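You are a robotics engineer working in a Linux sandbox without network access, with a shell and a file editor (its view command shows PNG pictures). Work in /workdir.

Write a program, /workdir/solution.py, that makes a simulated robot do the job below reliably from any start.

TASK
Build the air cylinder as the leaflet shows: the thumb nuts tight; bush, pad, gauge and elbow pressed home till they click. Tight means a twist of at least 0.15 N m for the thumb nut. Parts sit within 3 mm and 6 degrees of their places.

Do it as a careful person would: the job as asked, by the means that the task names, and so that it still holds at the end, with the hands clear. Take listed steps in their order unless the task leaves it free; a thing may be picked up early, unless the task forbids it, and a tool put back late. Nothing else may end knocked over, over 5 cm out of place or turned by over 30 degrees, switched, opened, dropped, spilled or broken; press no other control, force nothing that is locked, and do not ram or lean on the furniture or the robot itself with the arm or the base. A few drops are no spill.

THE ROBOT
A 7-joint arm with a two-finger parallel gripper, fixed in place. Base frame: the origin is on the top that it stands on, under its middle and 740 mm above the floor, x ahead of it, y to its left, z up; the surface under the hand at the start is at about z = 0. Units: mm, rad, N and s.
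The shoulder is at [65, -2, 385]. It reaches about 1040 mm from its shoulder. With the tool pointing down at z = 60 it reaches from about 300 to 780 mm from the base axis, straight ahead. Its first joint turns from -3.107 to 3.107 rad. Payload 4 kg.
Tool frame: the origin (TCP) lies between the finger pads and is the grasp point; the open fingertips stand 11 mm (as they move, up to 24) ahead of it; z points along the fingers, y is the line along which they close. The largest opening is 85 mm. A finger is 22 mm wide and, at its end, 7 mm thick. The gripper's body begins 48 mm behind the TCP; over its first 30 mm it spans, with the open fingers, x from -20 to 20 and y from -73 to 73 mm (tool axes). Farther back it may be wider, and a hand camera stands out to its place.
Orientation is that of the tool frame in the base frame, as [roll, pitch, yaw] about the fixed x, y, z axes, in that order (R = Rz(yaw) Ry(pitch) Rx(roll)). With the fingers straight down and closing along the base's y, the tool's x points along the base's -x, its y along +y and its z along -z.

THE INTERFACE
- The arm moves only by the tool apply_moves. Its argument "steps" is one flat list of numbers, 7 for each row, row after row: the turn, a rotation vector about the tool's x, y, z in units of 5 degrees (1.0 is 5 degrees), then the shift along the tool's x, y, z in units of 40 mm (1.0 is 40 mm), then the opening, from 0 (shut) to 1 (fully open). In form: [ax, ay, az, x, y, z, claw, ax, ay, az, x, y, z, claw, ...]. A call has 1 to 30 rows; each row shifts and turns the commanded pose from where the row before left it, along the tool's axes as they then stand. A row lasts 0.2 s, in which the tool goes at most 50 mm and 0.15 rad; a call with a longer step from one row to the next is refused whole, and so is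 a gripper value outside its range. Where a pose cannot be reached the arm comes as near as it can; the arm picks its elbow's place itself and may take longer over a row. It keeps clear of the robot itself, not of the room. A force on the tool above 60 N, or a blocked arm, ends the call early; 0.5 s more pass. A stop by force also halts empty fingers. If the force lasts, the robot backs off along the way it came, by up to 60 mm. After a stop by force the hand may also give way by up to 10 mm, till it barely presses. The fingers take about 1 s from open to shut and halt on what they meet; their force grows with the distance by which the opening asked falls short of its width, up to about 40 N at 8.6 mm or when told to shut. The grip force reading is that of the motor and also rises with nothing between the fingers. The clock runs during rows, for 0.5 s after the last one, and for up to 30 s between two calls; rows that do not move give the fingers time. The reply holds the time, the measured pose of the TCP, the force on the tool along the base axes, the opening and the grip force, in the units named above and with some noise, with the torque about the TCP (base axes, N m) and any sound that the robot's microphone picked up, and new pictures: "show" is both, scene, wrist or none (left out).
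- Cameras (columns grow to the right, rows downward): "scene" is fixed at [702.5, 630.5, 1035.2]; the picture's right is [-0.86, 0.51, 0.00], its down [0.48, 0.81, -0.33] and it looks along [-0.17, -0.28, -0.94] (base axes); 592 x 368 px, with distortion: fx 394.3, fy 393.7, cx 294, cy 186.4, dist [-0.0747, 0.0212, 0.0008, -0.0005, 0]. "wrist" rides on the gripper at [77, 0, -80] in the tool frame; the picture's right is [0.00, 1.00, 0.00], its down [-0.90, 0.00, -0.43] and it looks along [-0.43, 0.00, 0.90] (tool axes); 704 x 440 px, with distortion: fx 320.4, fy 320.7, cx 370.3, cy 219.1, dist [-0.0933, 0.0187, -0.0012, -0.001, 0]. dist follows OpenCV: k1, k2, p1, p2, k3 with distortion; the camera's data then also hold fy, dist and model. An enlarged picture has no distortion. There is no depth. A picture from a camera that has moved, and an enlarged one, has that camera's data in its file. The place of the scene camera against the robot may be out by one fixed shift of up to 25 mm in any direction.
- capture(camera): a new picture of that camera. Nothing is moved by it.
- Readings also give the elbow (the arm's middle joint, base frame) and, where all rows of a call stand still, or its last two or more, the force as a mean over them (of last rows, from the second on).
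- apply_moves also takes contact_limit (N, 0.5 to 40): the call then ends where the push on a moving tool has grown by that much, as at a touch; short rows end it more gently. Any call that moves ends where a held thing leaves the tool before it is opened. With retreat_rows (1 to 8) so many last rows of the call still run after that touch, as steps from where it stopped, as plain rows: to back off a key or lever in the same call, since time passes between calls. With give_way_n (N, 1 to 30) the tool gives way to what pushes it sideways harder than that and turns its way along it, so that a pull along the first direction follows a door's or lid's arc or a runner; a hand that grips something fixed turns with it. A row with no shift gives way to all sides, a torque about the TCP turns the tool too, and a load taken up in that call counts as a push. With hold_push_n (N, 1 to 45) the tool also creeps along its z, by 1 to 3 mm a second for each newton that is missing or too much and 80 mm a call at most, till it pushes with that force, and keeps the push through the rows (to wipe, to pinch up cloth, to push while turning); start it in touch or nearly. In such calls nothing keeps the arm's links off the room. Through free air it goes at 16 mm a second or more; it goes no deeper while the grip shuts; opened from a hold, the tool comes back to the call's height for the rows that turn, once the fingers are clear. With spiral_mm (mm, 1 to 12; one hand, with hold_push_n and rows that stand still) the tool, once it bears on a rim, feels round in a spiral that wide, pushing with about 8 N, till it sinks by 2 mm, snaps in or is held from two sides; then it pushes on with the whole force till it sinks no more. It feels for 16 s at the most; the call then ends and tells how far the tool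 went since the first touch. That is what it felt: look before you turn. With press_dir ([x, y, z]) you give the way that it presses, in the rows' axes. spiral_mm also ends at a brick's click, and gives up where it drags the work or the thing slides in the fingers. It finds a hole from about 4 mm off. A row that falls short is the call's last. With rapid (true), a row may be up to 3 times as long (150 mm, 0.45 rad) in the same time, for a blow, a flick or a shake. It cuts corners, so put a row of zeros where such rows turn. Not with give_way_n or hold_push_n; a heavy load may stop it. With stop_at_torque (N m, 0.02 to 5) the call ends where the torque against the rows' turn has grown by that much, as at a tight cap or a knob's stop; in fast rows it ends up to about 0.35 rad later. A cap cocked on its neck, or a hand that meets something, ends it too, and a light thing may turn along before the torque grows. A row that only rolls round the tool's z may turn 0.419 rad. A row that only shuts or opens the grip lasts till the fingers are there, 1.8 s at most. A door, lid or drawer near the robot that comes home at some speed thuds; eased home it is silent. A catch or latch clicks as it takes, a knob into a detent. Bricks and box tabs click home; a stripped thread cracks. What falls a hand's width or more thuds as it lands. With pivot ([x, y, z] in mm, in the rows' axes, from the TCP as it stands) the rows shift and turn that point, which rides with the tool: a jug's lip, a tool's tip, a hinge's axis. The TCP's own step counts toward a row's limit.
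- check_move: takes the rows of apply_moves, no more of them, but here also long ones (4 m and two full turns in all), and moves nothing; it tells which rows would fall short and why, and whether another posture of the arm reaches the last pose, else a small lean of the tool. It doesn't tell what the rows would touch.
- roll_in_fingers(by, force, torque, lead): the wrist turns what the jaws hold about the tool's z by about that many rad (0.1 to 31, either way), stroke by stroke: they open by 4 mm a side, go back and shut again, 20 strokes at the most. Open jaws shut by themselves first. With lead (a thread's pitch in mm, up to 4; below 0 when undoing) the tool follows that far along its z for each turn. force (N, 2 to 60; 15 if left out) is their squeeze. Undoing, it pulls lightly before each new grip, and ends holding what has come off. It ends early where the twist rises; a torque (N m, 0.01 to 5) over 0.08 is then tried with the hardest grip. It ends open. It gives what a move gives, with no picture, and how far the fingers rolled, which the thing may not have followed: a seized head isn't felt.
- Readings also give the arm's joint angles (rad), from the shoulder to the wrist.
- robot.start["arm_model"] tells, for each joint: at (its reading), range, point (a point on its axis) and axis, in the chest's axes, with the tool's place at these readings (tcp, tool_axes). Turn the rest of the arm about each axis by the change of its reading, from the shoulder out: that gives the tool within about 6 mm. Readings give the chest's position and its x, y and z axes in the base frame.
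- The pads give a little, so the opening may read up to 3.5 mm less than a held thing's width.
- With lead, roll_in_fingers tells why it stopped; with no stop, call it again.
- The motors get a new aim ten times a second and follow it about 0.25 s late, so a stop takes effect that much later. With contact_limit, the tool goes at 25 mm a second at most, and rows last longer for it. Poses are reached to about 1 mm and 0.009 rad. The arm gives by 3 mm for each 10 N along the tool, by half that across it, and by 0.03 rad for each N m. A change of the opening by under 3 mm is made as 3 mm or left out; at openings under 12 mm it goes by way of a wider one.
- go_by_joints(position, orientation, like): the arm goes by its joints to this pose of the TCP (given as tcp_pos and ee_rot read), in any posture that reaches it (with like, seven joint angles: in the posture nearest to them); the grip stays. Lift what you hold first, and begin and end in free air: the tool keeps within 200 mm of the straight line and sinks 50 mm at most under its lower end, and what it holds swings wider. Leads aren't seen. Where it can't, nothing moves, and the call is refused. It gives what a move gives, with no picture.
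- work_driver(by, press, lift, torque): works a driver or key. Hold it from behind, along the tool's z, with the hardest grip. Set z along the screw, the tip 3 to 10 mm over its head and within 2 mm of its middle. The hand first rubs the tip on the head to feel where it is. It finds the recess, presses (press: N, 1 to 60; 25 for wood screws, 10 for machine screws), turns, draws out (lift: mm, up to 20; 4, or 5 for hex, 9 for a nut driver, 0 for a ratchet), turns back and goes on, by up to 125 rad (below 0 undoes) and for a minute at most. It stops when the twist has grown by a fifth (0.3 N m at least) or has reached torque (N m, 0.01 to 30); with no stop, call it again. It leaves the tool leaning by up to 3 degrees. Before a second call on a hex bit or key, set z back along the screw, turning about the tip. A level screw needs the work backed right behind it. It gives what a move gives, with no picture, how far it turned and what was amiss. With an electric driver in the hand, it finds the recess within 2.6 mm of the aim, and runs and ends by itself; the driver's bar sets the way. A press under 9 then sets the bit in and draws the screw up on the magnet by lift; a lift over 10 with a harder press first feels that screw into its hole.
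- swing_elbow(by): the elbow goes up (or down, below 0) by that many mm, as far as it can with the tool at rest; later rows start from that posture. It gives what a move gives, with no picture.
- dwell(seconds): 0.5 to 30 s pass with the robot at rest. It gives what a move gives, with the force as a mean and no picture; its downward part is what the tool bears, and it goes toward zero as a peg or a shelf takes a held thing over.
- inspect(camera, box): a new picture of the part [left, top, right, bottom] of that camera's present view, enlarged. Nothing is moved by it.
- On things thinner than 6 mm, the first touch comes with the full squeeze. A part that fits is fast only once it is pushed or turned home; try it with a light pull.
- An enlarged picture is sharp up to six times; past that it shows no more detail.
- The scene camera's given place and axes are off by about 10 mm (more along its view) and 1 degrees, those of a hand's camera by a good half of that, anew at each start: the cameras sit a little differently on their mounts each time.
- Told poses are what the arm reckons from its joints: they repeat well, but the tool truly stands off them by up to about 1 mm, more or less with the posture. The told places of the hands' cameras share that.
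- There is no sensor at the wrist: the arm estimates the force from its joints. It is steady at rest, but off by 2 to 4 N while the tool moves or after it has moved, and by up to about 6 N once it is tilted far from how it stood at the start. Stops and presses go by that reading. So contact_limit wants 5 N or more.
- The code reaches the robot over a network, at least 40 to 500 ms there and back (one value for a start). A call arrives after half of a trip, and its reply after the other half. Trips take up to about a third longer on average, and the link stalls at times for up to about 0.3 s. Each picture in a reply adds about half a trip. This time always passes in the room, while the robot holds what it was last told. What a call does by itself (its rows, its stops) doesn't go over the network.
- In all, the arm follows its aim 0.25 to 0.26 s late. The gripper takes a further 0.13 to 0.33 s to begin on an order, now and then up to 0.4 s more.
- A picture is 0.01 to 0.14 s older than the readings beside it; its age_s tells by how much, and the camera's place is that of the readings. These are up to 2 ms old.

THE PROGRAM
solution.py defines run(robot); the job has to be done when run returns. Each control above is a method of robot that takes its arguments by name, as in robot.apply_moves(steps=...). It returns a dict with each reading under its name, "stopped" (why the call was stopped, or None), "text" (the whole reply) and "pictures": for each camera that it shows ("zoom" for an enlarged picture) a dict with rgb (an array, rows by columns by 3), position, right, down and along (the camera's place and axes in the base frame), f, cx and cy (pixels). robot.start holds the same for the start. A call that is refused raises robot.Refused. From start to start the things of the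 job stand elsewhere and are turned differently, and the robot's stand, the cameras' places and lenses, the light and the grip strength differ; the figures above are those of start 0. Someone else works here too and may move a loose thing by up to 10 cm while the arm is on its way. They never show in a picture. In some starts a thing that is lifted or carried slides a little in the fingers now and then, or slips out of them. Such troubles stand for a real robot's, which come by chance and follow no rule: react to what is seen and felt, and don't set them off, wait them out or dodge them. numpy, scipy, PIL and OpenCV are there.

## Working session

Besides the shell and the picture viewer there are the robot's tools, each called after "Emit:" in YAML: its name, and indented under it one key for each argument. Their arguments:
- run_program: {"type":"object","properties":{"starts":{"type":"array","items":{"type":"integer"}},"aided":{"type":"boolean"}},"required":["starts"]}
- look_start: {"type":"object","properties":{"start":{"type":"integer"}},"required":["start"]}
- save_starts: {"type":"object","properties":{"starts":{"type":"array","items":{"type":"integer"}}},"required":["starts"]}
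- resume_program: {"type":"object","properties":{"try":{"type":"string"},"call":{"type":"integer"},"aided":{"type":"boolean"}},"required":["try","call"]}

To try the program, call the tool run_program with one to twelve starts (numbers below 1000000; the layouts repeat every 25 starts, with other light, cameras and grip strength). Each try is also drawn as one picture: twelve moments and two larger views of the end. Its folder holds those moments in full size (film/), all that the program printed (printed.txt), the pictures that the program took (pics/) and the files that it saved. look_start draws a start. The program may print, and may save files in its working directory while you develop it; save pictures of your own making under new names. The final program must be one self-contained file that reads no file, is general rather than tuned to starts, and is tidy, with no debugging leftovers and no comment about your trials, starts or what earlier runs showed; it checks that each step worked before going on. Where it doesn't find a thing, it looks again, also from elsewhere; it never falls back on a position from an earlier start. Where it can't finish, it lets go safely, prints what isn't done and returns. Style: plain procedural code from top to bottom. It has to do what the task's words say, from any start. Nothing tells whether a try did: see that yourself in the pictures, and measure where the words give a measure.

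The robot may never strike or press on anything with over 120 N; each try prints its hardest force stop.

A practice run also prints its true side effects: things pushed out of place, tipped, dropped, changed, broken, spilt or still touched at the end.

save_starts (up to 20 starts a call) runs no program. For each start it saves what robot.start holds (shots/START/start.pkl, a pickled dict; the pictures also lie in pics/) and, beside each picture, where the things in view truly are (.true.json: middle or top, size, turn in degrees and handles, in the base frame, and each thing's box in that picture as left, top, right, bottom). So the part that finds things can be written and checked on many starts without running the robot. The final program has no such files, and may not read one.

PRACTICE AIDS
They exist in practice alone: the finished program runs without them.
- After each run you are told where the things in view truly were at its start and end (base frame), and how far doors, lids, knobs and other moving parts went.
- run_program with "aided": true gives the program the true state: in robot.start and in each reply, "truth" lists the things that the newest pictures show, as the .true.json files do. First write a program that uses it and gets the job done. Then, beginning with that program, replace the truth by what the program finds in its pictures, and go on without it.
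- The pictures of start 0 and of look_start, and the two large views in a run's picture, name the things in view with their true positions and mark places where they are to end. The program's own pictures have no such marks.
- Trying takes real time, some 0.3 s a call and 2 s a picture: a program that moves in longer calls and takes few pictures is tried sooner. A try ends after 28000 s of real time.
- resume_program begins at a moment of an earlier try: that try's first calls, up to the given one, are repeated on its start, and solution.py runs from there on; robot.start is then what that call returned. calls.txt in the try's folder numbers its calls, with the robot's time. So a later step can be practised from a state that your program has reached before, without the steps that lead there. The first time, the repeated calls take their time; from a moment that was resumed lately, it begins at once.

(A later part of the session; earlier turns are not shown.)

```bash
cd /workdir && cat src/p3_see.py
```

```text
# ---------------------------------------------------------------- pictures

# Mean and spread of log(red / green), log(blue / green) and log(brightness), all taken against the table's green.
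COLOURS = dict(
    table=[(0, 0, -0.05), (0.04, 0.04, 0.28)], board=[(0.25, 0.14, -0.13), (0.04, 0.04, 0.2)],
    steel=[(0.2, 0.05, 0.3), (0.06, 0.06, 0.35)], white=[(0.18, 0.12, 0.72), (0.05, 0.05, 0.18)],
    black=[(0.18, 0.03, -0.75), (0.08, 0.09, 0.42)], blue=[(-0.17, 0.6, 0), (0.12, 0.15, 0.42)],
    orange=[(0.73, -0.54, 0.42), (0.12, 0.2, 0.35)], red=[(1.02, 0, 0.2), (0.24, 0.08, 0.4)],
    brass=[(0.32, -0.34, 0), (0.13, 0.18, 0.6)], glass=[(0.08, 0.12, -0.05), (0.06, 0.045, 0.2)],
    wire=[(0.18, 0.06, 0.14), (0.05, 0.06, 0.3)])
NAMES = list(COLOURS)
UNSEEN = 64 ** 3
SIGHT = np.array([0, -0.2, 0.98])


def camera_pose(shot):
    u, _, v = np.linalg.svd(np.c_[shot['right'], shot['down'], shot['along']])
    T = np.eye(4)
    T[:3, :3], T[:3, 3] = u @ v, shot['position']
    return T


def camera(view):
    return view['tool'] @ S['mount']


def project(view, P):
    return P[..., :2] / P[..., 2:] * view['f'] + view['centre']


def picture(point, size):
    """An enlarged picture, about size mm high, round a point."""
    lens, P = S['lens'], apply(inv(S['tool'] @ S['mount']), point)
    x = P[:2] / P[2]
    u, v = x * (1 + lens['dist'][0] * (x @ x) + lens['dist'][1] * (x @ x) ** 2) * lens['f'] + (lens['cx'], lens['cy'])
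    rows, columns = lens['rgb'].shape[:2]
    high = np.clip(size * lens['f'] / P[2], rows / 6, rows)
    wide = high * columns / rows
    left, top = np.clip(u - wide / 2, 0, columns - wide), np.clip(v - high / 2, 0, rows - high)
    shot = call('inspect', camera='wrist', box=[int(n) for n in (left, top, left + wide, top + high)])['pictures']['zoom']
    return dict(tool=camera_pose(shot) @ inv(S['told mount']), rgb=shot['rgb'], f=shot['f'],
                centre=np.array([shot['cx'], shot['cy']]), scale=shot['f'] / P[2], width=S['width'])


def look_from(point, wish, distance, roll=None):
    """Puts the camera about that far from the point, as near to the wished direction and wrist roll as it can."""
    roll = 0.7 * S['joints'][6] if roll is None else roll
    sight = S['mount'][:3, :3] @ unit(SIGHT)
    ways = [unit(wish)] + [np.sin(a) * out + np.cos(a) * Z for a in (0.12, 0.3, 0.5, 0.7, 0.9) for out in circle(12)]
    choices = sorted(itertools.product(ways, (1, 1.25, 1.6)), key=lambda c: angle_between(c[0], wish) + c[1])
    boxes, points, tries = load_boxes(), obstacles(point), 0
    for way, farther in choices:
        eye = point + way * distance * farther
        ray = placed(swing(Z, -way), eye)
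        if gap(ray, np.array([[(-5, -5, 0), (5, 5, distance * farther - 70)]]), points) < 3:
            continue
        poses = [swing(-Z, -way) @ spin(Z, yaw) @ DOWN @ swing(sight, Z) for yaw in np.arange(16) * PI / 8]
        poses = [placed(R, eye - R[:3, :3] @ S['mount'][:3, 3]) for R in poses]
        poses = [(T, r) for T, strain, r in zip(poses, *postures(poses)) if strain < 0.1 and abs(r) < 2.8]
        for T, _ in sorted(poses, key=lambda c: abs(c[1] - roll) + angle_between(c[0][:3, 2], -Z)):
            if clearance(T, boxes, points) > 25:
                tries += 1
                if tries > 25 or travel(T, rest=2):
                    return tries <= 25
    return False


def learn_colours(views):
    """Tabulates, for every pixel colour, how much likelier each paint is than the table or a board."""
    rgb = np.vstack([v['rgb'][::3, ::3].reshape(-1, 3) for v in views]) + 8.0
    hue = np.log(rgb[:, [0, 2]] / rgb[:, 1:2])
    green = (hue.sum(1) < -0.19) & (hue[:, 0] < 0.04) & (hue[:, 1] > -0.45) & (rgb[:, 1] > 50)
    if green.mean() < 0.03:
        return False
    levels = np.arange(64) * 4 + 9.5
    c = np.log(np.stack(np.meshgrid(levels, levels, levels, indexing='ij'), -1).reshape(-1, 3)
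               / np.median(rgb[green], 0)).astype(np.float32)
    c = np.c_[c[:, 0] - c[:, 1], c[:, 2] - c[:, 1], c.max(1)]
    likely = {name: np.exp(-0.5 * (((c - mean) / spread_) ** 2).sum(1)) / np.prod(spread_)
              for name, (mean, spread_) in COLOURS.items()}
    ground = (likely['table'] + likely['board']) / 2 + 4
    odds = np.array([np.log((likely[name] + 0.15 * ground) / ground).clip(None, 2.5) for name in NAMES])
    S['odds'] = np.c_[odds, np.zeros(len(NAMES))].astype(np.float16)
    return True


def hand_shape(view):
    return moved([block('black', *box) for box in hand_boxes(view['width'])[:10]], view['tool'])


def coarse(view):
    """A picture as searches use it: colour codes with the fingers blanked, and blurred edge directions."""
    if 'coarse' not in view:
        shrink = min(1.0, 2.0 / view['scale'])
        rgb = cv2.resize(view['rgb'], None, fx=shrink, fy=shrink, interpolation=cv2.INTER_AREA)
        small = dict(f=view['f'] * shrink, centre=(view['centre'] + 0.5) * shrink - 0.5)
        smooth = cv2.GaussianBlur(rgb.astype(np.float32), (0, 0), 0.7)
        code = (smooth / 4).astype(np.int32) @ np.array([4096, 64, 1], np.int32)
        dx, dy = (cv2.Sobel(np.log(smooth + 25), -1, *d) / 8 for d in ((1, 0), (0, 1)))
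        edges = np.stack([(dx * dx - dy * dy).sum(2), 2 * (dx * dy).sum(2)], -1)
        edges /= np.linalg.norm(edges, axis=2, keepdims=True) + 0.002
        blank = np.zeros(code.shape, np.uint8)
        for box in hand_boxes(view['width'])[:8]:
            P = apply(inv(S['mount']), list(itertools.product(*(box + [[-2], [2]]).T)))
            P[:, 2] = P[:, 2].clip(5)
            cv2.fillConvexPoly(blank, cv2.convexHull(project(small, P).astype(np.int32)), 1)
        blank[[0, -1]], blank[:, [0, -1]] = 1, 1
        code[blank > 0], edges[blank > 0] = UNSEEN, 0
        view['coarse'] = dict(small, code=code, edges=cv2.GaussianBlur(edges, (0, 0), 1.3).astype(np.float16))
    return view['coarse']


def pixels(small, P):
    """Rows and columns of points in the camera's frame; what falls outside lands on the blank border."""
    rows, columns = small['code'].shape
    depth = small['f'] / P[..., 2].clip(1)
    return ((P[..., 1] * depth + small['centre'][1] + 0.5).clip(0, rows - 1).astype(np.int32),
            (P[..., 0] * depth + small['centre'][0] + 0.5).clip(0, columns - 1).astype(np.int32))


# ---------------------------------------------------------------- matching shapes to pictures

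def sphere(count):
    z, a = 1 - (2 * np.arange(count) + 1) / count, np.arange(count) * 2.39996
    return np.c_[np.sqrt(1 - z * z) * np.cos(a), np.sqrt(1 - z * z) * np.sin(a), z]


ASPECTS = sphere(240)


def aspect(kind, number):
    """Samples of what a thing shows from one side: surface point, paint, edge point and direction, point beside it."""
    if ('skin', kind) not in S:
        S['skin', kind] = skin(SHAPES[kind], 4 if kind == 'fixture' else 2)
    if ('aspect', kind, number) not in S:
        shape, eye, count = SHAPES[kind], 600 * ASPECTS[number], 160 if kind == 'fixture' else 56
        points, normals, owner = S['skin', kind]
        share = (normals @ ASPECTS[number]).clip(0)
        share[share > 0] *= ~hidden(shape, (points + 0.2 * normals)[share > 0], eye)
        picks = np.searchsorted(np.cumsum(share) / share.sum(), (np.arange(count) + 0.5) / count)
        edge, along = outline(shape, eye, 2)
        k = np.linspace(0, len(edge) - 1, count).astype(int)
        paints = [NAMES.index(shape[i]['colour']) for i in owner[picks]]
        flat = swing(Z, ASPECTS[number])[:3, :3]
        round_about = points[picks, None] + np.vstack([r * circle(7) for r in (5, 9, 14)]) @ flat.T
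        apart = cKDTree(points @ flat[:, :2]).query(round_about @ flat[:, :2])[0]
        beside = round_about[np.arange(count), abs(apart - 4.5).argmin(1)]
        beside[apart.max(1) < 3] = beside[apart.max(1).argmax()]
        S['aspect', kind, number] = np.c_[points[picks], paints, edge[k], along[k], beside].astype(np.float32)
    return S['aspect', kind, number]


def match(kind, poses, views):
    """How well the pictures agree with the thing at each of many poses: by colour, and by edges."""
    colour, edge, weight = np.zeros((3, len(poses)))
    for view in views:
        small, C = coarse(view), (inv(camera(view)) @ poses).astype(np.float32)
        k = np.flatnonzero(small['code'][pixels(small, C[:, :3, :3] @ middle(kind) + C[:, :3, 3])] != UNSEEN)
        if not len(k):
            continue
        R, t = C[k, :3, :3], C[k, None, :3, 3]
        numbers, which = np.unique((-(t @ R)[:, 0] @ ASPECTS.T).argmax(1), return_inverse=True)
        samples = np.array([aspect(kind, n) for n in numbers])[which]
        R = R.transpose(0, 2, 1)
        code, beside = (small['code'][pixels(small, samples[..., i:i + 3] @ R + t)] for i in (0, 10))
        paint, P, D = samples[..., 3].astype(int), samples[..., 4:7] @ R + t, samples[..., 7:10] @ R
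        du, dv = (D[..., i] * P[..., 2] - P[..., i] * D[..., 2] for i in (0, 1))
        e = small['edges'][pixels(small, P)].astype(np.float32)
        colour[k] += (S['odds'][paint, code].astype(np.float32) - 0.7 * S['odds'][paint, beside].astype(np.float32).clip(0)).mean(1)
        edge[k] += ((e[..., 0] * (dv * dv - du * du) - e[..., 1] * 2 * du * dv) / (du * du + dv * dv + 1e-6)).mean(1)
        weight[k] += (code != UNSEEN).mean(1)
    return colour / (weight + 0.4), edge / (weight + 0.4)


def merit(kind, poses, views):
    colour, edge = match(kind, poses, views)
    return 0.25 * colour + edge


def height(kind):
    return max(s['outer'][-1, 0] for s in SHAPES[kind])


def middle(kind):
    return Z * min(25, height(kind) / 2)


def climb(kind, poses, views, shift, turn, rounds=8, brood=24):
    """Improves each pose by ever smaller random changes; returns the poses, best first, and their merits."""
    for size in np.geomspace(1, 0.12, rounds):
        young = np.repeat(poses, brood, 0)
        change = S['dice'].normal(size=(len(young), 6)) * size * np.r_[shift, turn]
        change[::brood] = 0
        centre = young[:, :3, :3] @ middle(kind) + young[:, :3, 3]
        young[:, :3, :3] = turns(change[:, 3:]) @ young[:, :3, :3]
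        young[:, :3, 3] = centre + change[:, :3] - young[:, :3, :3] @ middle(kind)
        merits = merit(kind, young, views).reshape(-1, brood)
        poses = young[np.arange(len(poses)) * brood + merits.argmax(1)]
    order = np.argsort(-merits.max(1))
    return poses[order], merits.max(1)[order]


def measure(view, shape, T, span, screens=()):
    """Finds the shape's edges in a picture within span mm of where the pose T puts them.

    Gives points of the shape, the planes through the camera on which they were seen, and weights."""
    C = inv(camera(view)) @ T
    step = max(1.0, 3 / view['scale'])
    P, D = outline(shape, inv(C)[:3, 3], step, moved([*hand_shape(view), *screens], inv(T)))
    seen = apply(C, P)
    uv = project(view, seen)
    k = (uv > 4).all(1) & (uv < np.array(view['rgb'].shape[1::-1]) - 5).all(1) & (seen[:, 2] > 20)
    if k.sum() < 8:
        return None
    P, uv = P[k], uv[k]
    along = unit(project(view, apply(C, P + 0.1 * D[k])) - uv)
    across = along[:, ::-1] * [1, -1]
    span = max(1.5, span * view['f'] / seen[k, 2].mean())
    t = np.arange(-int(span) - 3, int(span) + 4.0)
    smooth = cv2.GaussianBlur(view['rgb'].astype(np.float32), (0, 0), 0.8)
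    spots = uv[:, None] + t[:, None] * across[:, None]
    line = sum(cv2.remap(smooth, (spots + s * along[:, None]).astype(np.float32), None, cv2.INTER_LINEAR,
                         borderMode=cv2.BORDER_REPLICATE) for s in (-1.5, 0, 1.5)) / 3
    slope = np.linalg.norm(line[:, 2:] - line[:, :-2], axis=2) / 2
    a, b, c, t = slope[:, :-2], slope[:, 1:-1], slope[:, 2:], t[2:-2]
    appeal = np.where((b >= a) & (b > c), np.sqrt(b), 0) * np.exp(-0.7 * (t / span) ** 2)
    best = np.arange(len(uv)), appeal.argmax(1)
    a, b, c = a[best], b[best], c[best]
    uv = uv + (t[best[1]] + np.clip(0.5 * (a - c) / (a - 2 * b + c - 1e-6), -0.5, 0.5))[:, None] * across
    planes = unit(np.cross(np.c_[uv - view['centre'], np.full(len(uv), view['f'])], np.c_[along, np.zeros(len(uv))]))
    return dict(view=view, points=P, planes=planes, weights=(appeal[best] > 0) * b * b / (b * b + 12),
                trust=step / 5 / max(0.12, 0.35 / view['scale']) ** 2)


def solve(found, T, prior, pivot, slack, tolerance, with_mount=False):
    """The pose that best explains measured edges, held to the prior pose by a slack in shift and turn."""
    stiffness = 1 / np.r_[slack, [10, 10, 20, 0.03, 0.03, 0.03] if with_mount else [1e-6] * 6] ** 2
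    for _ in range(4):
        centre = apply(T, pivot)
        H = np.diag(stiffness)
        g = stiffness * np.r_[centre - apply(prior, pivot), turn_of(T @ inv(prior)), np.zeros(6)]
        for m in found:
            eye, P = camera(m['view']), apply(T, m['points'])
            seen, N = apply(inv(eye), P), m['planes'] @ eye[:3, :3].T
            m['miss'] = (m['planes'] * seen).sum(1)
            J = np.c_[N, np.cross(P - centre, N), -m['planes'], np.cross(m['planes'], seen)]
            w = m['weights'] * m['trust'] / (1 + (m['miss'] / tolerance) ** 2) ** 2
            H, g = H + J.T @ (J * w[:, None]), g + J.T @ (w * m['miss'])
        x = -np.linalg.solve(H, g)
        T = frame(centre + x[:3], x[3:6]) @ frame(-centre) @ T
        if with_mount:
            S['mount'] = S['mount'] @ frame(x[6:9], x[9:])
    return T


def fit(views, shape, T, slack, pivot=(0, 0, 0), spans=(2.5, 1.5, 0.8, 0.5), screens=(), prior=None):
    """Refines a pose on the edges; also tells what share of the outline lies on one."""
    prior = T if prior is None else prior
    for span in spans:
        found = [m for m in (measure(view, shape, T, span, screens) for view in views) if m]
        if not found:
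            return T, 0.0
        T = solve(found, T, prior, pivot, slack, max(0.4, 0.7 * span))
    return T, np.concatenate([m['weights'] * (abs(m['miss']) < max(0.45, 0.9 / m['view']['scale'])) for m in found]).mean()
```

```bash
cd /workdir && cat src/p4_find.py
```

```text
# ---------------------------------------------------------------- finding the fixture

def ground_points(view, rows, columns, level):
    """Where pixels of a coarse picture lie, if they show something at that height."""
    small, eye = coarse(view), camera(view)
    rays = np.c_[np.c_[columns, rows] - small['centre'], np.full(len(rows), small['f'])] @ eye[:3, :3].T
    return eye[:3, 3] + rays * ((level - eye[2, 3]) / rays[:, 2].clip(None, -1))[:, None]


def spot_fixture(view):
    """Searches one picture for the fixture; returns its pose and how well the edges agree."""
    steel = S['odds'][NAMES.index('steel')][coarse(view)['code']].astype(np.float32)
    spots = ground_points(view, *np.nonzero(cv2.blur(steel, (25, 25)) > -0.2), 30)
    spots = np.unique(np.round(spots[:, :2] / 9), axis=0) * 9
    if len(spots) < 4:
        return np.eye(4), 0.0
    best = []
    for yaw in np.arange(20) * PI / 20:
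        poses = np.tile(spin(Z, yaw), (len(spots), 1, 1))
        poses[:, :2, 3] = spots
        best += list(poses[np.argsort(-merit('fixture', poses, [view]))[:2]])
    poses, _ = climb('fixture', np.array(best), [view], (5, 5, 5), (0, 0, 0.08), rounds=10)
    return max((fit([view], SHAPES['fixture'], T, (9, 9, 15, 0.01, 0.01, 0.1)) for T in poses[:3]), key=lambda f: f[1])


def find_fixture(scene):
    """Looks round the middle of the scene camera's view till the fixture is seen."""
    centre = scene['position'] - scene['along'] * scene['position'][2] / scene['along'][2]
    eye = centre + 500 * unit(Z - scene['along'])
    for offset in [np.zeros(3), *230 * circle(6)]:
        point = centre + offset
        if look_from(point, eye - point, np.linalg.norm(eye - point)):
            view = picture(point, 460)
            if learn_colours([view]):
                T, agreement = spot_fixture(view)
                note('fixture', T[:3, 3], agreement)
                if agreement > 0.5:
                    return T
    raise RuntimeError('the fixture was not found')


def calibrate(T):
    """Measures the fixture from all round, which also gives the camera's true place on the hand."""
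    found, shape = [], SHAPES['fixture']
    for roll, way in zip((-2, -2, 0, 0, 2, 2)[::1 if S['joints'][6] < 0 else -1], circle(6)[[0, 3, 1, 4, 2, 5]]):
        point = apply(T, (0, 0, 40))
        if not look_from(point, Z + 0.4 * way, 330, roll):
            continue
        view = picture(point, 230)
        start = np.array([T] * 6)
        guess = climb('fixture', start, [view], (3, 3, 5) if len(found) > 2 else (7, 7, 9), (0, 0, 0.02), 12)[0][0]
        own, agreement = fit([view], shape, guess, (9, 9, 15, 0.01, 0.01, 0.05))
        note('view', own[:3, 3], agreement)
        if agreement > 0.4:
            found.append(measure(view, shape, own, 0.6))
            for tolerance in (30, 10, 3, 1, 0.5) if len(found) > 2 else ():
                T = solve(found, T, upright(T), (0, 0, 0), (30, 30, 30, 1e-3, 1e-3, 0.1), tolerance, with_mount=True)
            T = T if len(found) > 2 else upright(own)
    if len(found) < 4:
        raise RuntimeError('the fixture could not be measured')
    return upright(T), [m['view'] for m in found]


def upright(T):
    return frame(T[:3, 3], Z * heading(T[:3, 0]))


def facing_leaflet(T, scene):
    """Of the fixture's two ways round, the one that has the white leaflet behind it in the scene picture."""
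    face = np.array([(x, 245 + 0.4 * z, z) for x in range(-180, 181, 20) for z in range(10, 200, 20)])
    lens = dict(f=scene['f'], centre=(scene['cx'], scene['cy']))

    def whiteness(U):
        uv = project(lens, apply(inv(camera_pose(scene)) @ U, face)).astype(np.float32)
        return cv2.remap(scene['rgb'], uv[None], None, cv2.INTER_NEAREST).min(2).mean()

    note('white', whiteness(T), whiteness(T @ spin(Z, PI)))
    return max(T, T @ spin(Z, PI), key=whiteness)


def facing_ports(T, views):
    """Of the fixture's two ways round, the one with the narrower port on the left."""
    ports = [s for s in SHAPES['fixture'] if s['colour'] == 'black']

    def agreement(U):
        return fit(views, ports, U, [1e-3] * 6, spans=(0.6,), screens=moved(SHAPES['fixture'], U))[1]

    note('ports', agreement(T), agreement(T @ spin(Z, PI)))
    return T @ spin(Z, PI) if agreement(T @ spin(Z, PI)) > agreement(T) + 0.15 else T


def furnish(T):
    """Notes the fixture's pose, and with it the leaflet and the wall behind it."""
    wall = [(x, 400, z) for x in range(-900, 900, 30) for z in range(0, 900, 30)]
    S['fixture'], S['room'] = T, np.vstack([skin(STAND, 12)[0], apply(T, np.vstack([skin(LEAFLET, 14)[0], wall]))])


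# ---------------------------------------------------------------- finding the parts

def survey(skew=0.0):
    """Pictures of the whole work area, each patch of it from two sides."""
    T, views = S['fixture'], []
    patches = [(x, y) for y, xs in ((-190, (-390, -130, 130, 390)), (110, (390, 130, -130, -390))) for x in xs]
    for (x, y), side in itertools.product(patches, (0, 1)):
        point = apply(T, (x, y, 0))
        wish = T[:3, :3] @ (Z + 0.4 * spin(Z, skew + (-0.5, -2.6)[side])[:3, 0])
        if np.linalg.norm(point) > 140 and look_from(point, wish, 470):
            views.append(picture(point, 340))
    return views


def paint_odds(points, views):
    """For each paint, its mean odds at the points over the pictures; and how many pictures show each point."""
    total, count = np.zeros((len(NAMES), len(points)), np.float32), np.zeros(len(points))
    for view in views:
        code = coarse(view)['code'][pixels(coarse(view), apply(inv(camera(view)), points))]
        k = np.flatnonzero(code != UNSEEN)
        total[:, k] += S['odds'][:, code[k]]
        count[k] += 1
    return total / count.clip(1), count


def floor_plan(centre, radius):
    """A 4 mm grid over the work area, as far as it lies within a radius of a centre."""
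    xs, ys = np.arange(-540, 540, 4.0), np.arange(-380, 340, 4.0)
    x, y, _ = apply(inv(S['fixture']), centre)
    plan = np.stack(np.meshgrid(xs[abs(xs - x) < radius], ys[abs(ys - y) < radius], 0, indexing='ij'), -1)[:, :, 0]
    return apply(S['fixture'], plan)


def spots(views, centre, radius):
    """Places where something stands out from the table and the boards, and by how much each paint does there."""
    plan, found = floor_plan(centre, radius), []
    for level in (6, 16, 26):
        points = plan.reshape(-1, 3) + level * Z
        odds, count = paint_odds(points, views)
        odds = (odds * count / (count + 0.4)).reshape(-1, *plan.shape[:2]).astype(np.float32)
        odds = np.array([cv2.blur(o, (2, 2)) - cv2.blur(o.clip(0), (25, 25)) for o in odds]).reshape(len(NAMES), -1)
        k = odds[2:].max(0) > 0.1
        for s in moved([*LEAFLET, *SHAPES['fixture'][1:4]], S['fixture']):
            k &= ~inside(s, apply(inv(s['pose']), points), -4)
        found.append(np.c_[points[k], odds.T[k]])
    return np.vstack(found)


def rest_poses(kind, count):
    """Random ways in which the thing may stand or lie, on the table or on a board."""
    dice = S['dice']
    yaw, tilt, roll = dice.uniform(0, (2 * PI, PI, 2 * PI), (count, 3)).T
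    usual = dice.random(count) < 0.75
    tilt[usual], roll[usual] = np.radians(dice.choice(RESTS[kind], usual.sum())), dice.choice([0, PI], usual.sum())
    poses = np.tile(np.eye(4), (count, 1, 1))
    poses[:, :3, :3] = turns(np.outer(yaw, Z)) @ turns(np.outer(tilt, Y)) @ turns(np.outer(roll, Z))
    poses[:, 2, 3] = dice.choice([0, 0, 9], count) - (poses[:, 2, :3] @ cloud(kind)[::3].T).min(1)
    return poses


def guesses(kind, views, places, effort):
    """The best of many random poses that put a painted piece of the part where that paint was seen."""
    points, _, owner = skin(SHAPES[kind][:3 if kind == 'piston' else None], 3)
    paints = np.array([NAMES.index(s['colour']) for s in SHAPES[kind]])[owner]
    best, count = [], effort * (1200 if kind == 'piston' else 400)
    for paint in np.unique(paints):
        odds, surface = places[:, 3 + paint], points[paints == paint]
        free = odds > 0.1
        for _ in range((30 // len(np.unique(paints)) + 5) * min(effort, 2)):
            if not free.any():
                break
            peak = places[np.flatnonzero(free)[odds[free].argmax()], :3]
            near = free & (np.linalg.norm(places[:, :2] - peak[:2], axis=1) < 25)
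            free &= ~near
            poses = rest_poses(kind, count)
            anchors = S['dice'].choice(places[near, :3], count, p=odds[near] ** 2 / (odds[near] ** 2).sum())
            pieces = S['dice'].choice(surface, (count, 8)) @ poses[:, :3, :3].transpose(0, 2, 1)
            level = abs(pieces[..., 2] + poses[:, 2, 3:] - anchors[:, 2:]).argmin(1)
            poses[:, :2, 3] = (anchors - pieces[np.arange(count), level])[:, :2]
            best += list(poses[np.argsort(-merit(kind, poses, facing(views, peak)[:3]))[:6 * effort]])
    return np.array(best).reshape(-1, 4, 4)


def search(kind, views, places, effort=1):
    """Likely poses of a part among the places, best first, each with a score."""
    poses, found = guesses(kind, views, places, effort), []
    if not len(poses):
        return []
    poses, _ = climb(kind, poses[np.argsort(-merit(kind, poses, views))[:100]], views, (4, 4, 2), [0.25] * 3, 5, 16)
    for T, value in zip(*climb(kind, poses[:30], views, (2, 2, 2), [0.25] * 3, 10, 20)):
        twin = any(overlap(kind, T, kind, U) and abs((inv(T) @ U)[:3, :3].diagonal() - 1)[2 * (kind != 'elbow'):].max() < 0.1 for _, U in found)
        if value > 0.3 and -4 < apply(T, cloud(kind))[:, 2].min() < 14 and not twin and len(found) < 12:
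            found.append(rate(kind, T, views))
    return sorted(found, key=lambda f: -f[0])


def rate(kind, T, views):
    """Refines a part's pose and scores it; a part that is really there scores over 1."""
    views = facing(views, apply(T, middle(kind)))
    T, agreement = fit(views, SHAPES[kind], T, (2, 2, 2, 0.1, 0.1, 0.1), middle(kind))
    return merit(kind, T[None], views)[0] + agreement * (1 if len(views) > 1 else 0.4), T


def facing(views, point):
    """The pictures that show a point."""
    return [v for v in views if coarse(v)['code'][pixels(coarse(v), apply(inv(camera(v)), point))] != UNSEEN]


def overlap(kind, T, other, U):
    """Whether two things would take up the same room."""
    if np.linalg.norm(apply(T, middle(kind)) - apply(U, middle(other))) > 130:
        return False
    return any(np.any([inside(dict(s, bore=None), apply(inv(B @ s['pose']) @ A, cloud(a)), -0.5)
                       for s in SHAPES[b]], 0).mean() > 0.2 for a, A, b, B in ((kind, T, other, U), (other, U, kind, T)))


def take_stock(views):
    """Finds all the parts that are still loose, and maps what else stands on the table."""
    places = spots(views, S['fixture'][:3, 3], 999)
    S['things'] = [t for t in S['things'] if t['fitted']]
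    wanted, offers = list(ORDER), []
    for thing in S['things'][1:]:
        wanted.remove(thing['kind'])
    for kind in dict.fromkeys(wanted):
        found = search(kind, views, places)
        if sum(score > 1.3 for score, _ in found) < wanted.count(kind):
            found += search(kind, views, places, 3)
        offers += [(score, kind, T) for score, T in found if not any(
            other == kind and overlap(kind, T, kind, U) for other, U in S['mistaken'])]
    for score, kind, T in sorted(offers, key=lambda offer: -offer[0]):
        if score > 0.8 and kind in wanted and not any(overlap(kind, T, t['kind'], t['pose']) for t in S['things']):
            S['things'].append(dict(kind=kind, pose=T, fitted=False))
            wanted.remove(kind)
            note('stock', kind, score, apply(T, middle(kind)), np.degrees(angle_between(T[:3, 2], Z)))
    map_clutter(views)


def ground_classes(view):
    """Each pixel as table (0), board (1), something else (2), something pale (3) or of no account (4)."""
    small = coarse(view)
    table, board, steel = (S['odds'][NAMES.index(name)][small['code']] for name in ('table', 'board', 'steel'))
    grey = (small['code'] // 64 % 64).astype(np.uint8)
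    bright = grey > 1.25 * cv2.medianBlur(grey, 31) + 1
    classes = np.select([small['code'] == UNSEEN, (steel > -0.5) | bright, table > -0.7, board > -0.9], [4, 3, 0, 1], 2)
    classes = classes.astype(np.uint8)
    known = [s for t in S['things'] for s in moved(SHAPES[t['kind']], t['pose'])] + STAND
    for s in known:
        if len(s['outer']) > 1:
            P = apply(inv(camera(view)) @ s['pose'], skin([dict(s, pose=np.eye(4))], 1 + np.ptp(bounds(s)) / 12)[0])
            if P[:, 2].min() > 30:
                hull = cv2.convexHull(project(small, P).astype(np.int32))
                cv2.polylines(cv2.fillConvexPoly(classes, hull, 4), [hull], True, 4, 9)
    return classes


def map_clutter(views):
    """Notes points on the boards and on whatever no picture sees past, and the places where the table is bare."""
    plan, classes = floor_plan(S['fixture'][:3, 3], 999), [ground_classes(view) for view in views]

    def votes(points):
        seen = [c[pixels(coarse(v), apply(inv(camera(v)), points))] for v, c in zip(views, classes)]
        return [(np.array(seen) == number).sum(0) for number in range(4)]

    def tidy(mask, operation, size):
        return cv2.morphologyEx(mask.astype(np.uint8), operation, np.ones((size, size))) > 0

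    table, *others = votes(plan + 9 * Z)
    bare = tidy(table >= sum(others), cv2.MORPH_CLOSE, 3) & tidy(table > 0, cv2.MORPH_CLOSE, 15)
    heights = np.uint16(9) * tidy(tidy(sum(others) > 4 * table, cv2.MORPH_OPEN, 5), cv2.MORPH_CLOSE, 7)
    standing, levels = np.ones(heights.shape, bool), [*range(14, 50, 4), *range(50, 290, 8)]
    for level in levels:
        table, board, other, pale = votes(plan + level * Z)
        standing &= other + pale >= np.maximum(2 * (table + board) + (2 if level <= 50 else 0), 5 * table)
        if level == 50:
            by_wall = apply(inv(S['fixture']), plan)[..., 1] > 150
            standing = tidy(tidy(standing & by_wall & (pale > other), cv2.MORPH_OPEN, 3), cv2.MORPH_CLOSE, 31)
        heights[standing] = level
    sunk = cv2.erode(heights, np.ones((3, 3)))
    S['clutter'] = np.vstack([plan[(heights == z) | (heights > z) & (sunk < z)] + z * Z for z in [9, *levels]])
    S['bare'] = plan[tidy(bare, cv2.MORPH_ERODE, 21)]
```

```bash
cd /workdir && cat src/p5_plan.py src/p6_hand.py src/p9_run.py
```

```text
# ---------------------------------------------------------------- planning how to hold a part

def grips(kind):
    """Ways to hold a part: the tool's poses in the part's frame, the widths held, and costs."""
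    if ('grips', kind) not in S:
        found = []
        for (width, low, high, base), slant in itertools.product(GRIPS[kind], np.radians(np.arange(-180, 180, 15))):
            tip, axis = fingertip(width), np.outer(np.arange(low + 0.25, high, 0.5), Z)
            boxes = hand_boxes(width + 2)[:11]
            for x, z in itertools.product(np.arange(-9, 10, 3), np.arange(high + 5, low - 6, -1 - (high - low) // 13)):
                T = frame((x, 0, z), Y * slant) @ DOWN @ frame(-tip * Z)
                p = apply(inv(T), axis)
                on = (abs(p[:, 0]) < 10.5) & (p[:, 2] < tip - 0.5) & (p[:, 2] > tip - 30)
                if on.sum() >= 9 and gap(base @ T, boxes, cloud(kind)) > 0.6:
                    cost = 15 / min(on.sum(), 40) + abs(p[on, 0].mean()) / 15 + axis[on, 2].mean() / 150
                    found.append((base @ T, width, cost + (width < 15 and kind == 'elbow')))
        S['grips', kind] = [np.array(column) for column in zip(*found)]
    return S['grips', kind]


def twins(kind, T):
    """The poses in which a part looks as it does at T; for a round part, starting from one whose y is level."""
    count = dict(cap=4, elbow=1).get(kind, 24)
    if count == 24:
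        level = np.cross(Z, T[:3, 2]) if abs(T[2, 2]) < 0.995 else S['fixture'][:3, 1]
        T = T @ spin(Z, heading(level @ T[:3, :3]) - PI / 2)
    return [T @ spin(Z, a) for a in np.arange(count) * 2 * PI / count]


def lowest(kind, T):
    return apply(T, cloud(kind))[:, 2].min()


def site(thing, poses, floor, rises, backs=(), margins=(4,), costs=0.0):
    """A place where a part is to be taken or left.

    The part may have any of the poses. The fingertips stay over the floor, and open by one of the margins. The hand
    needs room higher up by each of the rises, and farther back along its fingers by each of the backs."""
    points = obstacles(poses[0][:3, 3], thing)
    return dict(kind=thing['kind'], poses=np.array(poses), floor=floor, rises=rises, backs=backs, margins=margins, costs=costs,
                points=points[np.linalg.norm(points - poses[0][:3, 3], axis=1) < 480], straight=False)


def site_of(thing):
    kind, T = thing['kind'], thing['pose']
    return site(thing, twins(kind, T), max(0, lowest(kind, T) - 0.5), (0, 25), (15, 35, 60), (7, 3))


def seat_site(thing, seat, yaws=(0,)):
    kind = thing['kind']
    arrives, _, let_go, ends = HEIGHTS[kind]
    poses = [T for yaw in yaws for T in twins(kind, frame((let_go - ends) * Z) @ seat @ spin(Z, yaw))]
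    floor = dict(nut=126.5, tube=100.5, ring=100.5, spring=100.5).get(kind, 0)
    place = site(thing, poses, floor, np.linspace(0, arrives - let_go + 30, 7), costs=3 * np.abs(yaws))
    return dict(place, straight=kind in ('nut', 'piston'))


def bench(thing):
    """A bare place on the table with room to lean the hand either way across it, and that way's heading."""
    spots_, points = S['bare'][::7], obstacles(S['fixture'][:3, 3], thing)
    room = cKDTree(points[:, :2]).query(spots_[:, :2])[0].clip(0, 110)
    appeal = room - abs(np.linalg.norm(spots_, axis=1) - 540) / 5 - np.linalg.norm(spots_ - S['fixture'][:3, 3], axis=1) / 20
    spots_ = spots_[np.argsort(-appeal - S['dice'].uniform(0, 15, len(appeal)))]
    for spot, skew in itertools.product(spots_[:400:4], (0, 0.4, -0.4)):
        yaw = heading(spot - SHOULDER) + PI / 2 + skew
        tools = [frame(spot + 40 * Z, Z * a) @ spin(Y, -1) @ DOWN for a in (yaw, yaw + PI)]
        if postures(tools)[0].max() < 0.5 and min(gap(T, hand_boxes(50), points) for T in tools) > 25:
            return spot, yaw
    return spots_[0], heading(spots_[0]) + PI / 2


def bench_site(thing, tilt, spot, yaw):
    """The site for putting a part down at a tilt; one that is laid on its side may be let go just over the table."""
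    kind, poses, costs = thing['kind'], [], []
    for turn, roll, drop in itertools.product((0, PI), (0, PI), (0, 2, 4) if tilt % 180 else (0,)):
        R = spin(Z, yaw + turn) @ spin(Y, np.radians(tilt)) @ spin(Z, roll)
        T = placed(R, spot - apply(R, middle(kind)) * (1, 1, 0) + (drop - lowest(kind, R)) * Z)
        poses += [T] if tilt % 180 or kind == 'elbow' else [T @ spin(Z, a + roll / 4) for a in (0, 0.4, 1.6, 2)]
        costs += [0.25 * drop] * (len(poses) - len(costs))
    return site(thing, poses, 0, (0, 25, 60), costs=np.array(costs))


def rough_costs(place):
    """For every grip and every pose of the site: the tool's pose, and a cost from its lean, height and wrist roll."""
    holds, widths, _ = grips(place['kind'])
    tools = place['poses'] @ holds[:, None]
    up = tools[..., 2, :3]
    over = (tools[..., 2, 3] - place['floor'] + up[..., 2] * fingertip(widths)[:, None] - abs(up[..., 0]) * 11
            - abs(up[..., 1]) * (widths[:, None] / 2 + 7 + place['margins'][-1]))
    lean = np.arccos((-up[..., 2]).clip(-1, 1))
    fine = (lean < 1.15) & (over > 1.4)
    if place['straight']:
        fine &= (abs(holds[:, :2, 2:]).max((1, 2)) < 1e-6)[:, None]
    costs = np.full(fine.shape, np.inf)
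    strains, rolls = postures(tools[fine])
    costs[fine] = (place['costs'] + lean ** 2 + 0.7 / over.clip(1))[fine] + strains + 0.05 * rolls ** 2
    return tools, costs


def crowding(place, tools, widths):
    """A quick cost for how near to other things the fingers and the camera come at many tool poses."""
    balls = [(x, y, z, 3) for x in (-8, 0, 8) for y in (-6.5, 6.5) for z in (-3, -12)]
    balls += [(0, y, z, r) for y, z, r in ((16, -52, 12), (-16, -52, 12), (35, -100, 19), (-35, -100, 19))]
    balls = np.array(balls + [(80, 0, -117, 14), (-43, 0, -123, 12)], float)
    P = balls[:, :3] + widths[:, None, None] / 2 * np.outer(np.sign(balls[:, 1]), Y) + fingertip(widths)[:, None, None] * Z
    P = P @ tools[:, :3, :3].transpose(0, 2, 1) + tools[:, None, :3, 3]
    room = (cKDTree(place['points']).query(P, distance_upper_bound=32)[0] - balls[:, 3]).min(1)
    return np.where((room > 1) & ((P[:, 12:, 2] - balls[12:, 3]).min(1) > 1), 2.5 / room.clip(1, 10), np.inf)


def checked(place, tool, width):
    """The true cost of crowding for one tool pose, and the opening with which it is least."""
    way = [frame(rise * Z) @ tool for rise in place['rises']] + [tool @ frame(-back * Z) for back in place['backs']]
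    options = []
    for margin in place['margins']:
        boxes, least = np.vstack([hand_boxes(width + 2 * margin), hand_boxes(width)[:2]]), 10
        for number, T in enumerate(way):
            room = min(gap(T, boxes, place['points']), clearance(T, boxes[2:-2], place['points'][:0]))
            least = min(least, room + number if room > 1.2 else 0)
            if not least:
                break
        options.append((2.5 / least + 0.1 * (place['margins'][0] - margin) if least else np.inf, width + 2 * margin))
        if least > 6:
            break
    return min(options)


def best_move(start, end):
    """The cheapest grip that works at both sites, as the width held and the tool pose and opening at each; or None."""
    holds, widths, own = grips(start['kind'])
    sites, openings = (start, end), {}
    tools, rough = zip(*map(rough_costs, sites))
    costs = [c.copy() for c in rough]
    for side in (1, 0):
        k = np.isfinite(costs[side]) & np.isfinite(costs[1 - side].min(1))[:, None]
        costs[side][k] += crowding(sites[side], tools[side][k], widths[k.nonzero()[0]])
    for _ in range(900):
        totals = own + costs[0].min(1) + costs[1].min(1)
        if np.isinf(totals.min()):
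            return None
        g = totals.argmin()
        keys = [(side, g, costs[side][g].argmin()) for side in (0, 1)]
        if all(key in openings for key in keys):
            take, leave = [dict(tool=tools[side][g, i], pose=sites[side]['poses'][i], opening=openings[side, g, i])
                           for side, g, i in keys]
            return dict(take=take, leave=leave, width=widths[g], cost=totals.min(), n=len(openings))
        side, g, i = next(key for key in keys if key not in openings)
        extra, openings[side, g, i] = checked(sites[side], tools[side][g, i], widths[g])
        costs[side][g, i] = rough[side][g, i] + extra - 0.1
        for side, g, i in openings:
            costs[side][g, i] -= 0.01
    return None


def plan_move(thing, seat):
    """The next move for a part: to its seat if one grip will do, else to where it is handier to take."""
    kind, start = thing['kind'], site_of(thing)
    move = seat is not None and best_move(start, seat_site(thing, seat))
    if move:
        return dict(move, to='seat')
    if seat is not None and kind == 'elbow':
        off = np.linalg.norm(turn_of(inv(seat) @ thing['pose'])) if thing['pose'][2, 2] > 0.9 else 4
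        yaws = [yaw for yaw in np.arange(-12, 12) * PI / 12 if abs(yaw) < off - 0.15]
        move = yaws and best_move(start, seat_site(thing, seat, yaws))
        if move:
            return dict(move, to='port')
    spot = bench(thing)
    for tilt in dict(elbow=[94, 180], cap=[0], piston=[0, 98]).get(kind, [0, 90, 180]):
        move = best_move(start, bench_site(thing, tilt, *spot))
        if move:
            return dict(move, to=tilt)
    return None


# ---------------------------------------------------------------- looking closely

def two_views(point, size):
    """Pictures of a point from two sides."""
    views, outward = [], heading(point - SHOULDER)
    side = 1 if S['joints'][6] > 0 else -1
    bearing = outward + side * (0.8 if np.linalg.norm(point[:2]) < 700 else 1.5)
    for slope in (0.8, 0.45):
        if look_from(point, Z + slope * spin(Z, bearing)[:3, 0], 170 + 0.6 * size):
            views.append(picture(point, size))
            bearing = heading(camera(views[-1])[:3, 3] - point)
        bearing -= np.sign(wrap(bearing - outward) + 1e-9) * (1.7 if np.linalg.norm(point[:2]) < 700 else -1.7)
    return views


def settled(kind, T, views):
    """The pose with its better end up, and set exactly on end if it nearly is."""
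    if kind in EITHER_END_UP and T[2, 2] < 0:
        T = T @ frame(height(kind) * Z, PI * X)
    if abs(T[2, 2]) > np.cos(0.03 + 1.2 / np.ptp(cloud(kind), axis=0).max()):
        centre = apply(T, middle(kind))
        T = frame(centre) @ swing(T[:3, 2], Z * np.sign(T[2, 2])) @ frame(-centre) @ T
        T = fit(views, SHAPES[kind], T, (2, 2, 2, 1e-4, 1e-4, 0.1), middle(kind), (0.8, 0.5))[0]
    return T


def locate(thing):
    """Measures a loose part where it was last seen, or finds it near there; returns whether it did."""
    kind, point = thing['kind'], apply(thing['pose'], Z * height(thing['kind']) / 2)
    others = [t for t in S['things'] if t is not thing]
    for size, radius in ((70 + height(kind), 30 + height(kind) / 2), (340, 170)):
        views = two_views(point, size)
        if not views:
            continue
        found = search(kind, views, spots(views, point, radius), 3) + [rate(kind, thing['pose'], views)]
        found = [f for f in found if not any(overlap(kind, f[1], t['kind'], t['pose']) for t in others)]
        score, T = max(found, key=lambda f: f[0], default=(0, None))
        keep(f"locate{_D['calls']}", views=views, kind=kind, found=found)
        note('locate', kind, size, [round(float(f[0]), 2) for f in sorted(found, key=lambda f: -f[0])[:4]])
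        if score > 1.0:
            thing['pose'] = settled(kind, T, views)
            note('  at', thing['pose'][:3, 3], 'tilt', np.degrees(angle_between(T[:3, 2], Z)), 'low', lowest(kind, thing['pose']), 'moved', apply(T, Z * height(kind) / 2) - point)
            if radius < 170 and np.linalg.norm(apply(T, Z * height(kind) / 2) - point) < 25:
                return True
            return locate(thing)
    return False


def measure_load():
    """Measures how the held part sits in the fingers; returns the picture, or None if the part is not there."""
    thing = S['held']
    kind, grip = thing['kind'], thing['grip']
    view = picture(apply(S['tool'] @ grip, Z * height(kind) / 2), 75 + 0.8 * np.ptp(cloud(kind), axis=0).max())
    own = dict(view, tool=np.eye(4))
    slack = (2, 0.2, 1.5, 0.004, 0.05, 0.1 if kind == 'cap' else 0.004)
    pivot = apply(inv(grip), Z * (fingertip(S['width']) - 6))
    first = fit([own], SHAPES[kind], grip, slack, pivot)
    guess = climb(kind, np.array([grip] * 8), [own], (3, 0.3, 4), (0.01, 0.15, 0.1 if kind == 'cap' else 0.01), 12)[0][0]
    second = fit([own], SHAPES[kind], guess, slack, pivot)
    T, agreement = second if second[1] > first[1] + 0.06 else first
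    keep(f"load{_D['calls']}", views=[view], kind=kind, grip=grip, found=T)
    note('load', kind, first[1], second[1], 'shift', apply(T, pivot) - apply(grip, pivot), 'turn', np.degrees(turn_of(T @ inv(grip))), 'w', S['width'])
    if agreement < 0.25:
        return None
    thing['grip'] = T
    return view


def built():
    """The fixture with the parts that are fitted."""
    return [s for t in S['things'] if t['fitted'] for s in moved(SHAPES[t['kind']], t['pose'])]


def drift(views, screens=()):
    """The small shift that puts the fixture and what is fitted to it where these pictures show them."""
    T, agreement = fit(views, built(), np.eye(4), (1, 1, 0.3, 1e-4, 1e-4, 1e-4), S['fixture'][:3, 3], (1.5, 0.8, 0.5), screens)
    note('drift', apply(T, S['fixture'][:3, 3]) - S['fixture'][:3, 3], agreement)
    return T


# ---------------------------------------------------------------- taking and leaving

def raised(T, by):
    return frame(by * Z) @ T


def set_opening(opening):
    follow([], opening, rest=1)


def pick(thing, move):
    """Grips the part and lifts it; returns whether it is in the hand."""
    kind, take = thing['kind'], move['take']
    before = take['tool'] @ frame(-60 * Z)
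    if not reach(before, take['opening'], 2, take['tool']):
        note('no way to', before[:3, 3])
        return False
    view = picture(apply(take['pose'], Z * height(kind) / 2), 60 + np.ptp(cloud(kind), axis=0).max())
    T, agreement = fit([view], SHAPES[kind], take['pose'], (2, 2, 0.2, 1e-3, 1e-3, 1e-3), middle(kind))
    shift = (T - take['pose'])[:3, 3]
    note('pick', kind, 'agree', agreement, 'merit', merit(kind, T[None], [view])[0], 'shift', shift, 'open', take['opening'])
    if agreement < 0.3 or np.linalg.norm(shift) > 3:
        return False
    goal = frame(shift) @ take['tool']
    follow([goal @ frame(-25 * Z)], rest=1)
    follow([goal], rest=1, contact_limit=8)
    short = (inv(S['tool']) @ goal)[2, 3]
    if short > 2.5:
        tips = [(x, y, fingertip(S['width'])) for x in (-8, 0, 8) for y in (-S['width'] / 2 - 4, S['width'] / 2 + 4)]
        S['clutter'] = np.vstack([S['clutter'], apply(S['tool'], tips)])
        follow([before])
        return False
    grip = inv(take['tool']) @ take['pose']
    grip[[0, 2], 3] = (inv(S['tool']) @ frame(shift) @ take['pose'])[[0, 2], 3]
    set_opening(0)
    note('gripped', S['width'], 'of', move['width'], 'off', (inv(goal) @ S['tool'])[:3, 3], _D['reply']['finger_force'])
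    if not -4.5 < S['width'] - move['width'] < 2.5:
        set_opening(take['opening'])
        follow([before])
        return False
    S['held'], thing['grip'] = thing, grip
    follow([raised(S['tool'], 25), raised(S['tool'], 25) @ frame(-30 * Z)], stride=15)
    return True


def let_go(opening, by):
    """Opens the fingers, notes where the part was left, and raises the hand."""
    thing, S['held'] = S['held'], None
    thing['pose'] = S['tool'] @ thing['grip']
    set_opening(opening)
    follow([raised(S['tool'], 12)], stride=6)
    follow([raised(S['tool'], by)])


def steer(goal):
    """Brings the tool to a pose close by as exactly as the arm allows."""
    for _ in range(3):
        follow([goal], stride=15, rest=1)
        if np.linalg.norm((S['tool'] - goal)[:3, 3]) < 0.45:
            break


def put_down(thing, leave):
    """Sets the held part on the table."""
    above = raised(leave['tool'], 25)
    if not reach(above, None, 2, leave['tool']):
        raise RuntimeError('there is no way to put the part down')
    measure_load()
    goal = leave['pose'] @ inv(thing['grip'])
    steer(raised(goal, 10))
    follow([raised(goal, -0.5)], rest=1, contact_limit=6)
    let_go(leave['opening'], 50)


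def insert(thing, leave, seat):
    """Lines the held part up over its seat and lowers it till it meets something; returns how high its foot then is."""
    kind = thing['kind']
    arrives, enters, stops, _ = HEIGHTS[kind]
    pose = raised(leave['pose'], -stops)
    if not reach(raised(pose, arrives) @ inv(thing['grip']), None, 1, leave['tool']):
        raise RuntimeError('there is no way to the cylinder')
    for attempt in range(6):
        if attempt == 0 and arrives > enters + 20:
            measure_load()
        steer(raised(pose, enters + 7) @ inv(thing['grip']))
        view = measure_load()
        here = drift([view], moved(SHAPES[kind], S['tool'] @ thing['grip'])) @ pose
        here = frame(0.25 * attempt * spin(Z, 2.4 * attempt)[:3, 0]) @ here
        steer(raised(here, enters + 4) @ inv(thing['grip']))
        note('lined', (S['tool'] @ thing['grip'] - raised(here, enters + 4))[:3, 3], 'F', S['force'])
        follow([raised(here, stops - 1) @ inv(thing['grip'])], stride=5, rest=1, contact_limit=8)
        level = (inv(here) @ S['tool'] @ thing['grip'])[2, 3]
        note('lowered to', level, 'of', stops, 'off', (S['tool'] @ thing['grip'] - here)[:2, 3], 'F', S['force'])
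        if level < max(stops + 1.5, enters - 3):
            break
    return level


# ---------------------------------------------------------------- the job

def prepare(robot):
    """Finds the fixture and measures the camera's place on the hand."""
    S.clear()
    lens = robot.start['pictures']['wrist']
    take_readings(robot.start)
    mount = inv(S['tool']) @ camera_pose(lens)
    S.update({'told mount': mount}, robot=robot, arm=robot.start['arm_model'], lens=lens, mount=mount, opening=WIDEST,
             held=None, things=[], mistaken=[], told='', room=skin(STAND, 12)[0], clutter=np.zeros((0, 3)), table=280,
             dice=np.random.default_rng(0))
    follow([placed(S['tool'], [*S['tool'][:2, 3], max(370, S['tool'][2, 3])])])
    scene = robot.start['pictures']['scene']
    furnish(facing_leaflet(upright(find_fixture(scene)), scene))
    straighten_arm()
    S['table'] = 150
    furnish(facing_ports(*calibrate(S['fixture'])))
    S['things'] = [dict(kind='fixture', pose=S['fixture'], fitted=True)]


def seat_of(kind):
    count = sum(t['kind'] == 'nut' and t['fitted'] for t in S['things'])
    x, y = RODS[count] if kind == 'nut' else dict(gauge=(-76, 0), elbow=(76, 0)).get(kind, (0, 0))
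    return S['fixture'] @ frame((x, y, HEIGHTS[kind][3]))


def fit_part(kind):
    seat = seat_of(kind)
    for attempt in range(4):
        thing = next(t for t in S['things'] if t['kind'] == kind and not t['fitted'])
        if not locate(thing):
            raise RuntimeError('lost')
        move = plan_move(thing, seat)
        note('plan', move['to'], move['cost'], [round(np.degrees(angle_between(move[k]['tool'][:3, 2], -Z))) for k in ('take', 'leave')])
        if not pick(thing, move):
            continue
        if move['to'] not in ('seat', 'port'):
            put_down(thing, move['leave'])
            continue
        level = insert(thing, move['leave'], seat)
        keep(f"in_{kind}{_D['calls']}", move=move)
        if kind in ('nut', 'bush', 'pad', 'gauge', 'elbow'):
            raise RuntimeError('stop')
        let_go(move['leave']['opening'], HEIGHTS[kind][0] - level + 20)
        thing.update(pose=seat, fitted=True)
        views = two_views(apply(seat, Z * height(kind) / 2), 150)
        keep(f"check_{kind}", views=views)
        return
    raise RuntimeError('gave up')


def run(robot):
    prepare(robot)
    views = survey()
    learn_colours(views)
    take_stock(views)
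    S['table'] = 0
    keep('survey', views=views)
    for kind in ORDER:
        fit_part(kind)
        keep(f"done_{kind}{_D['calls']}")
```

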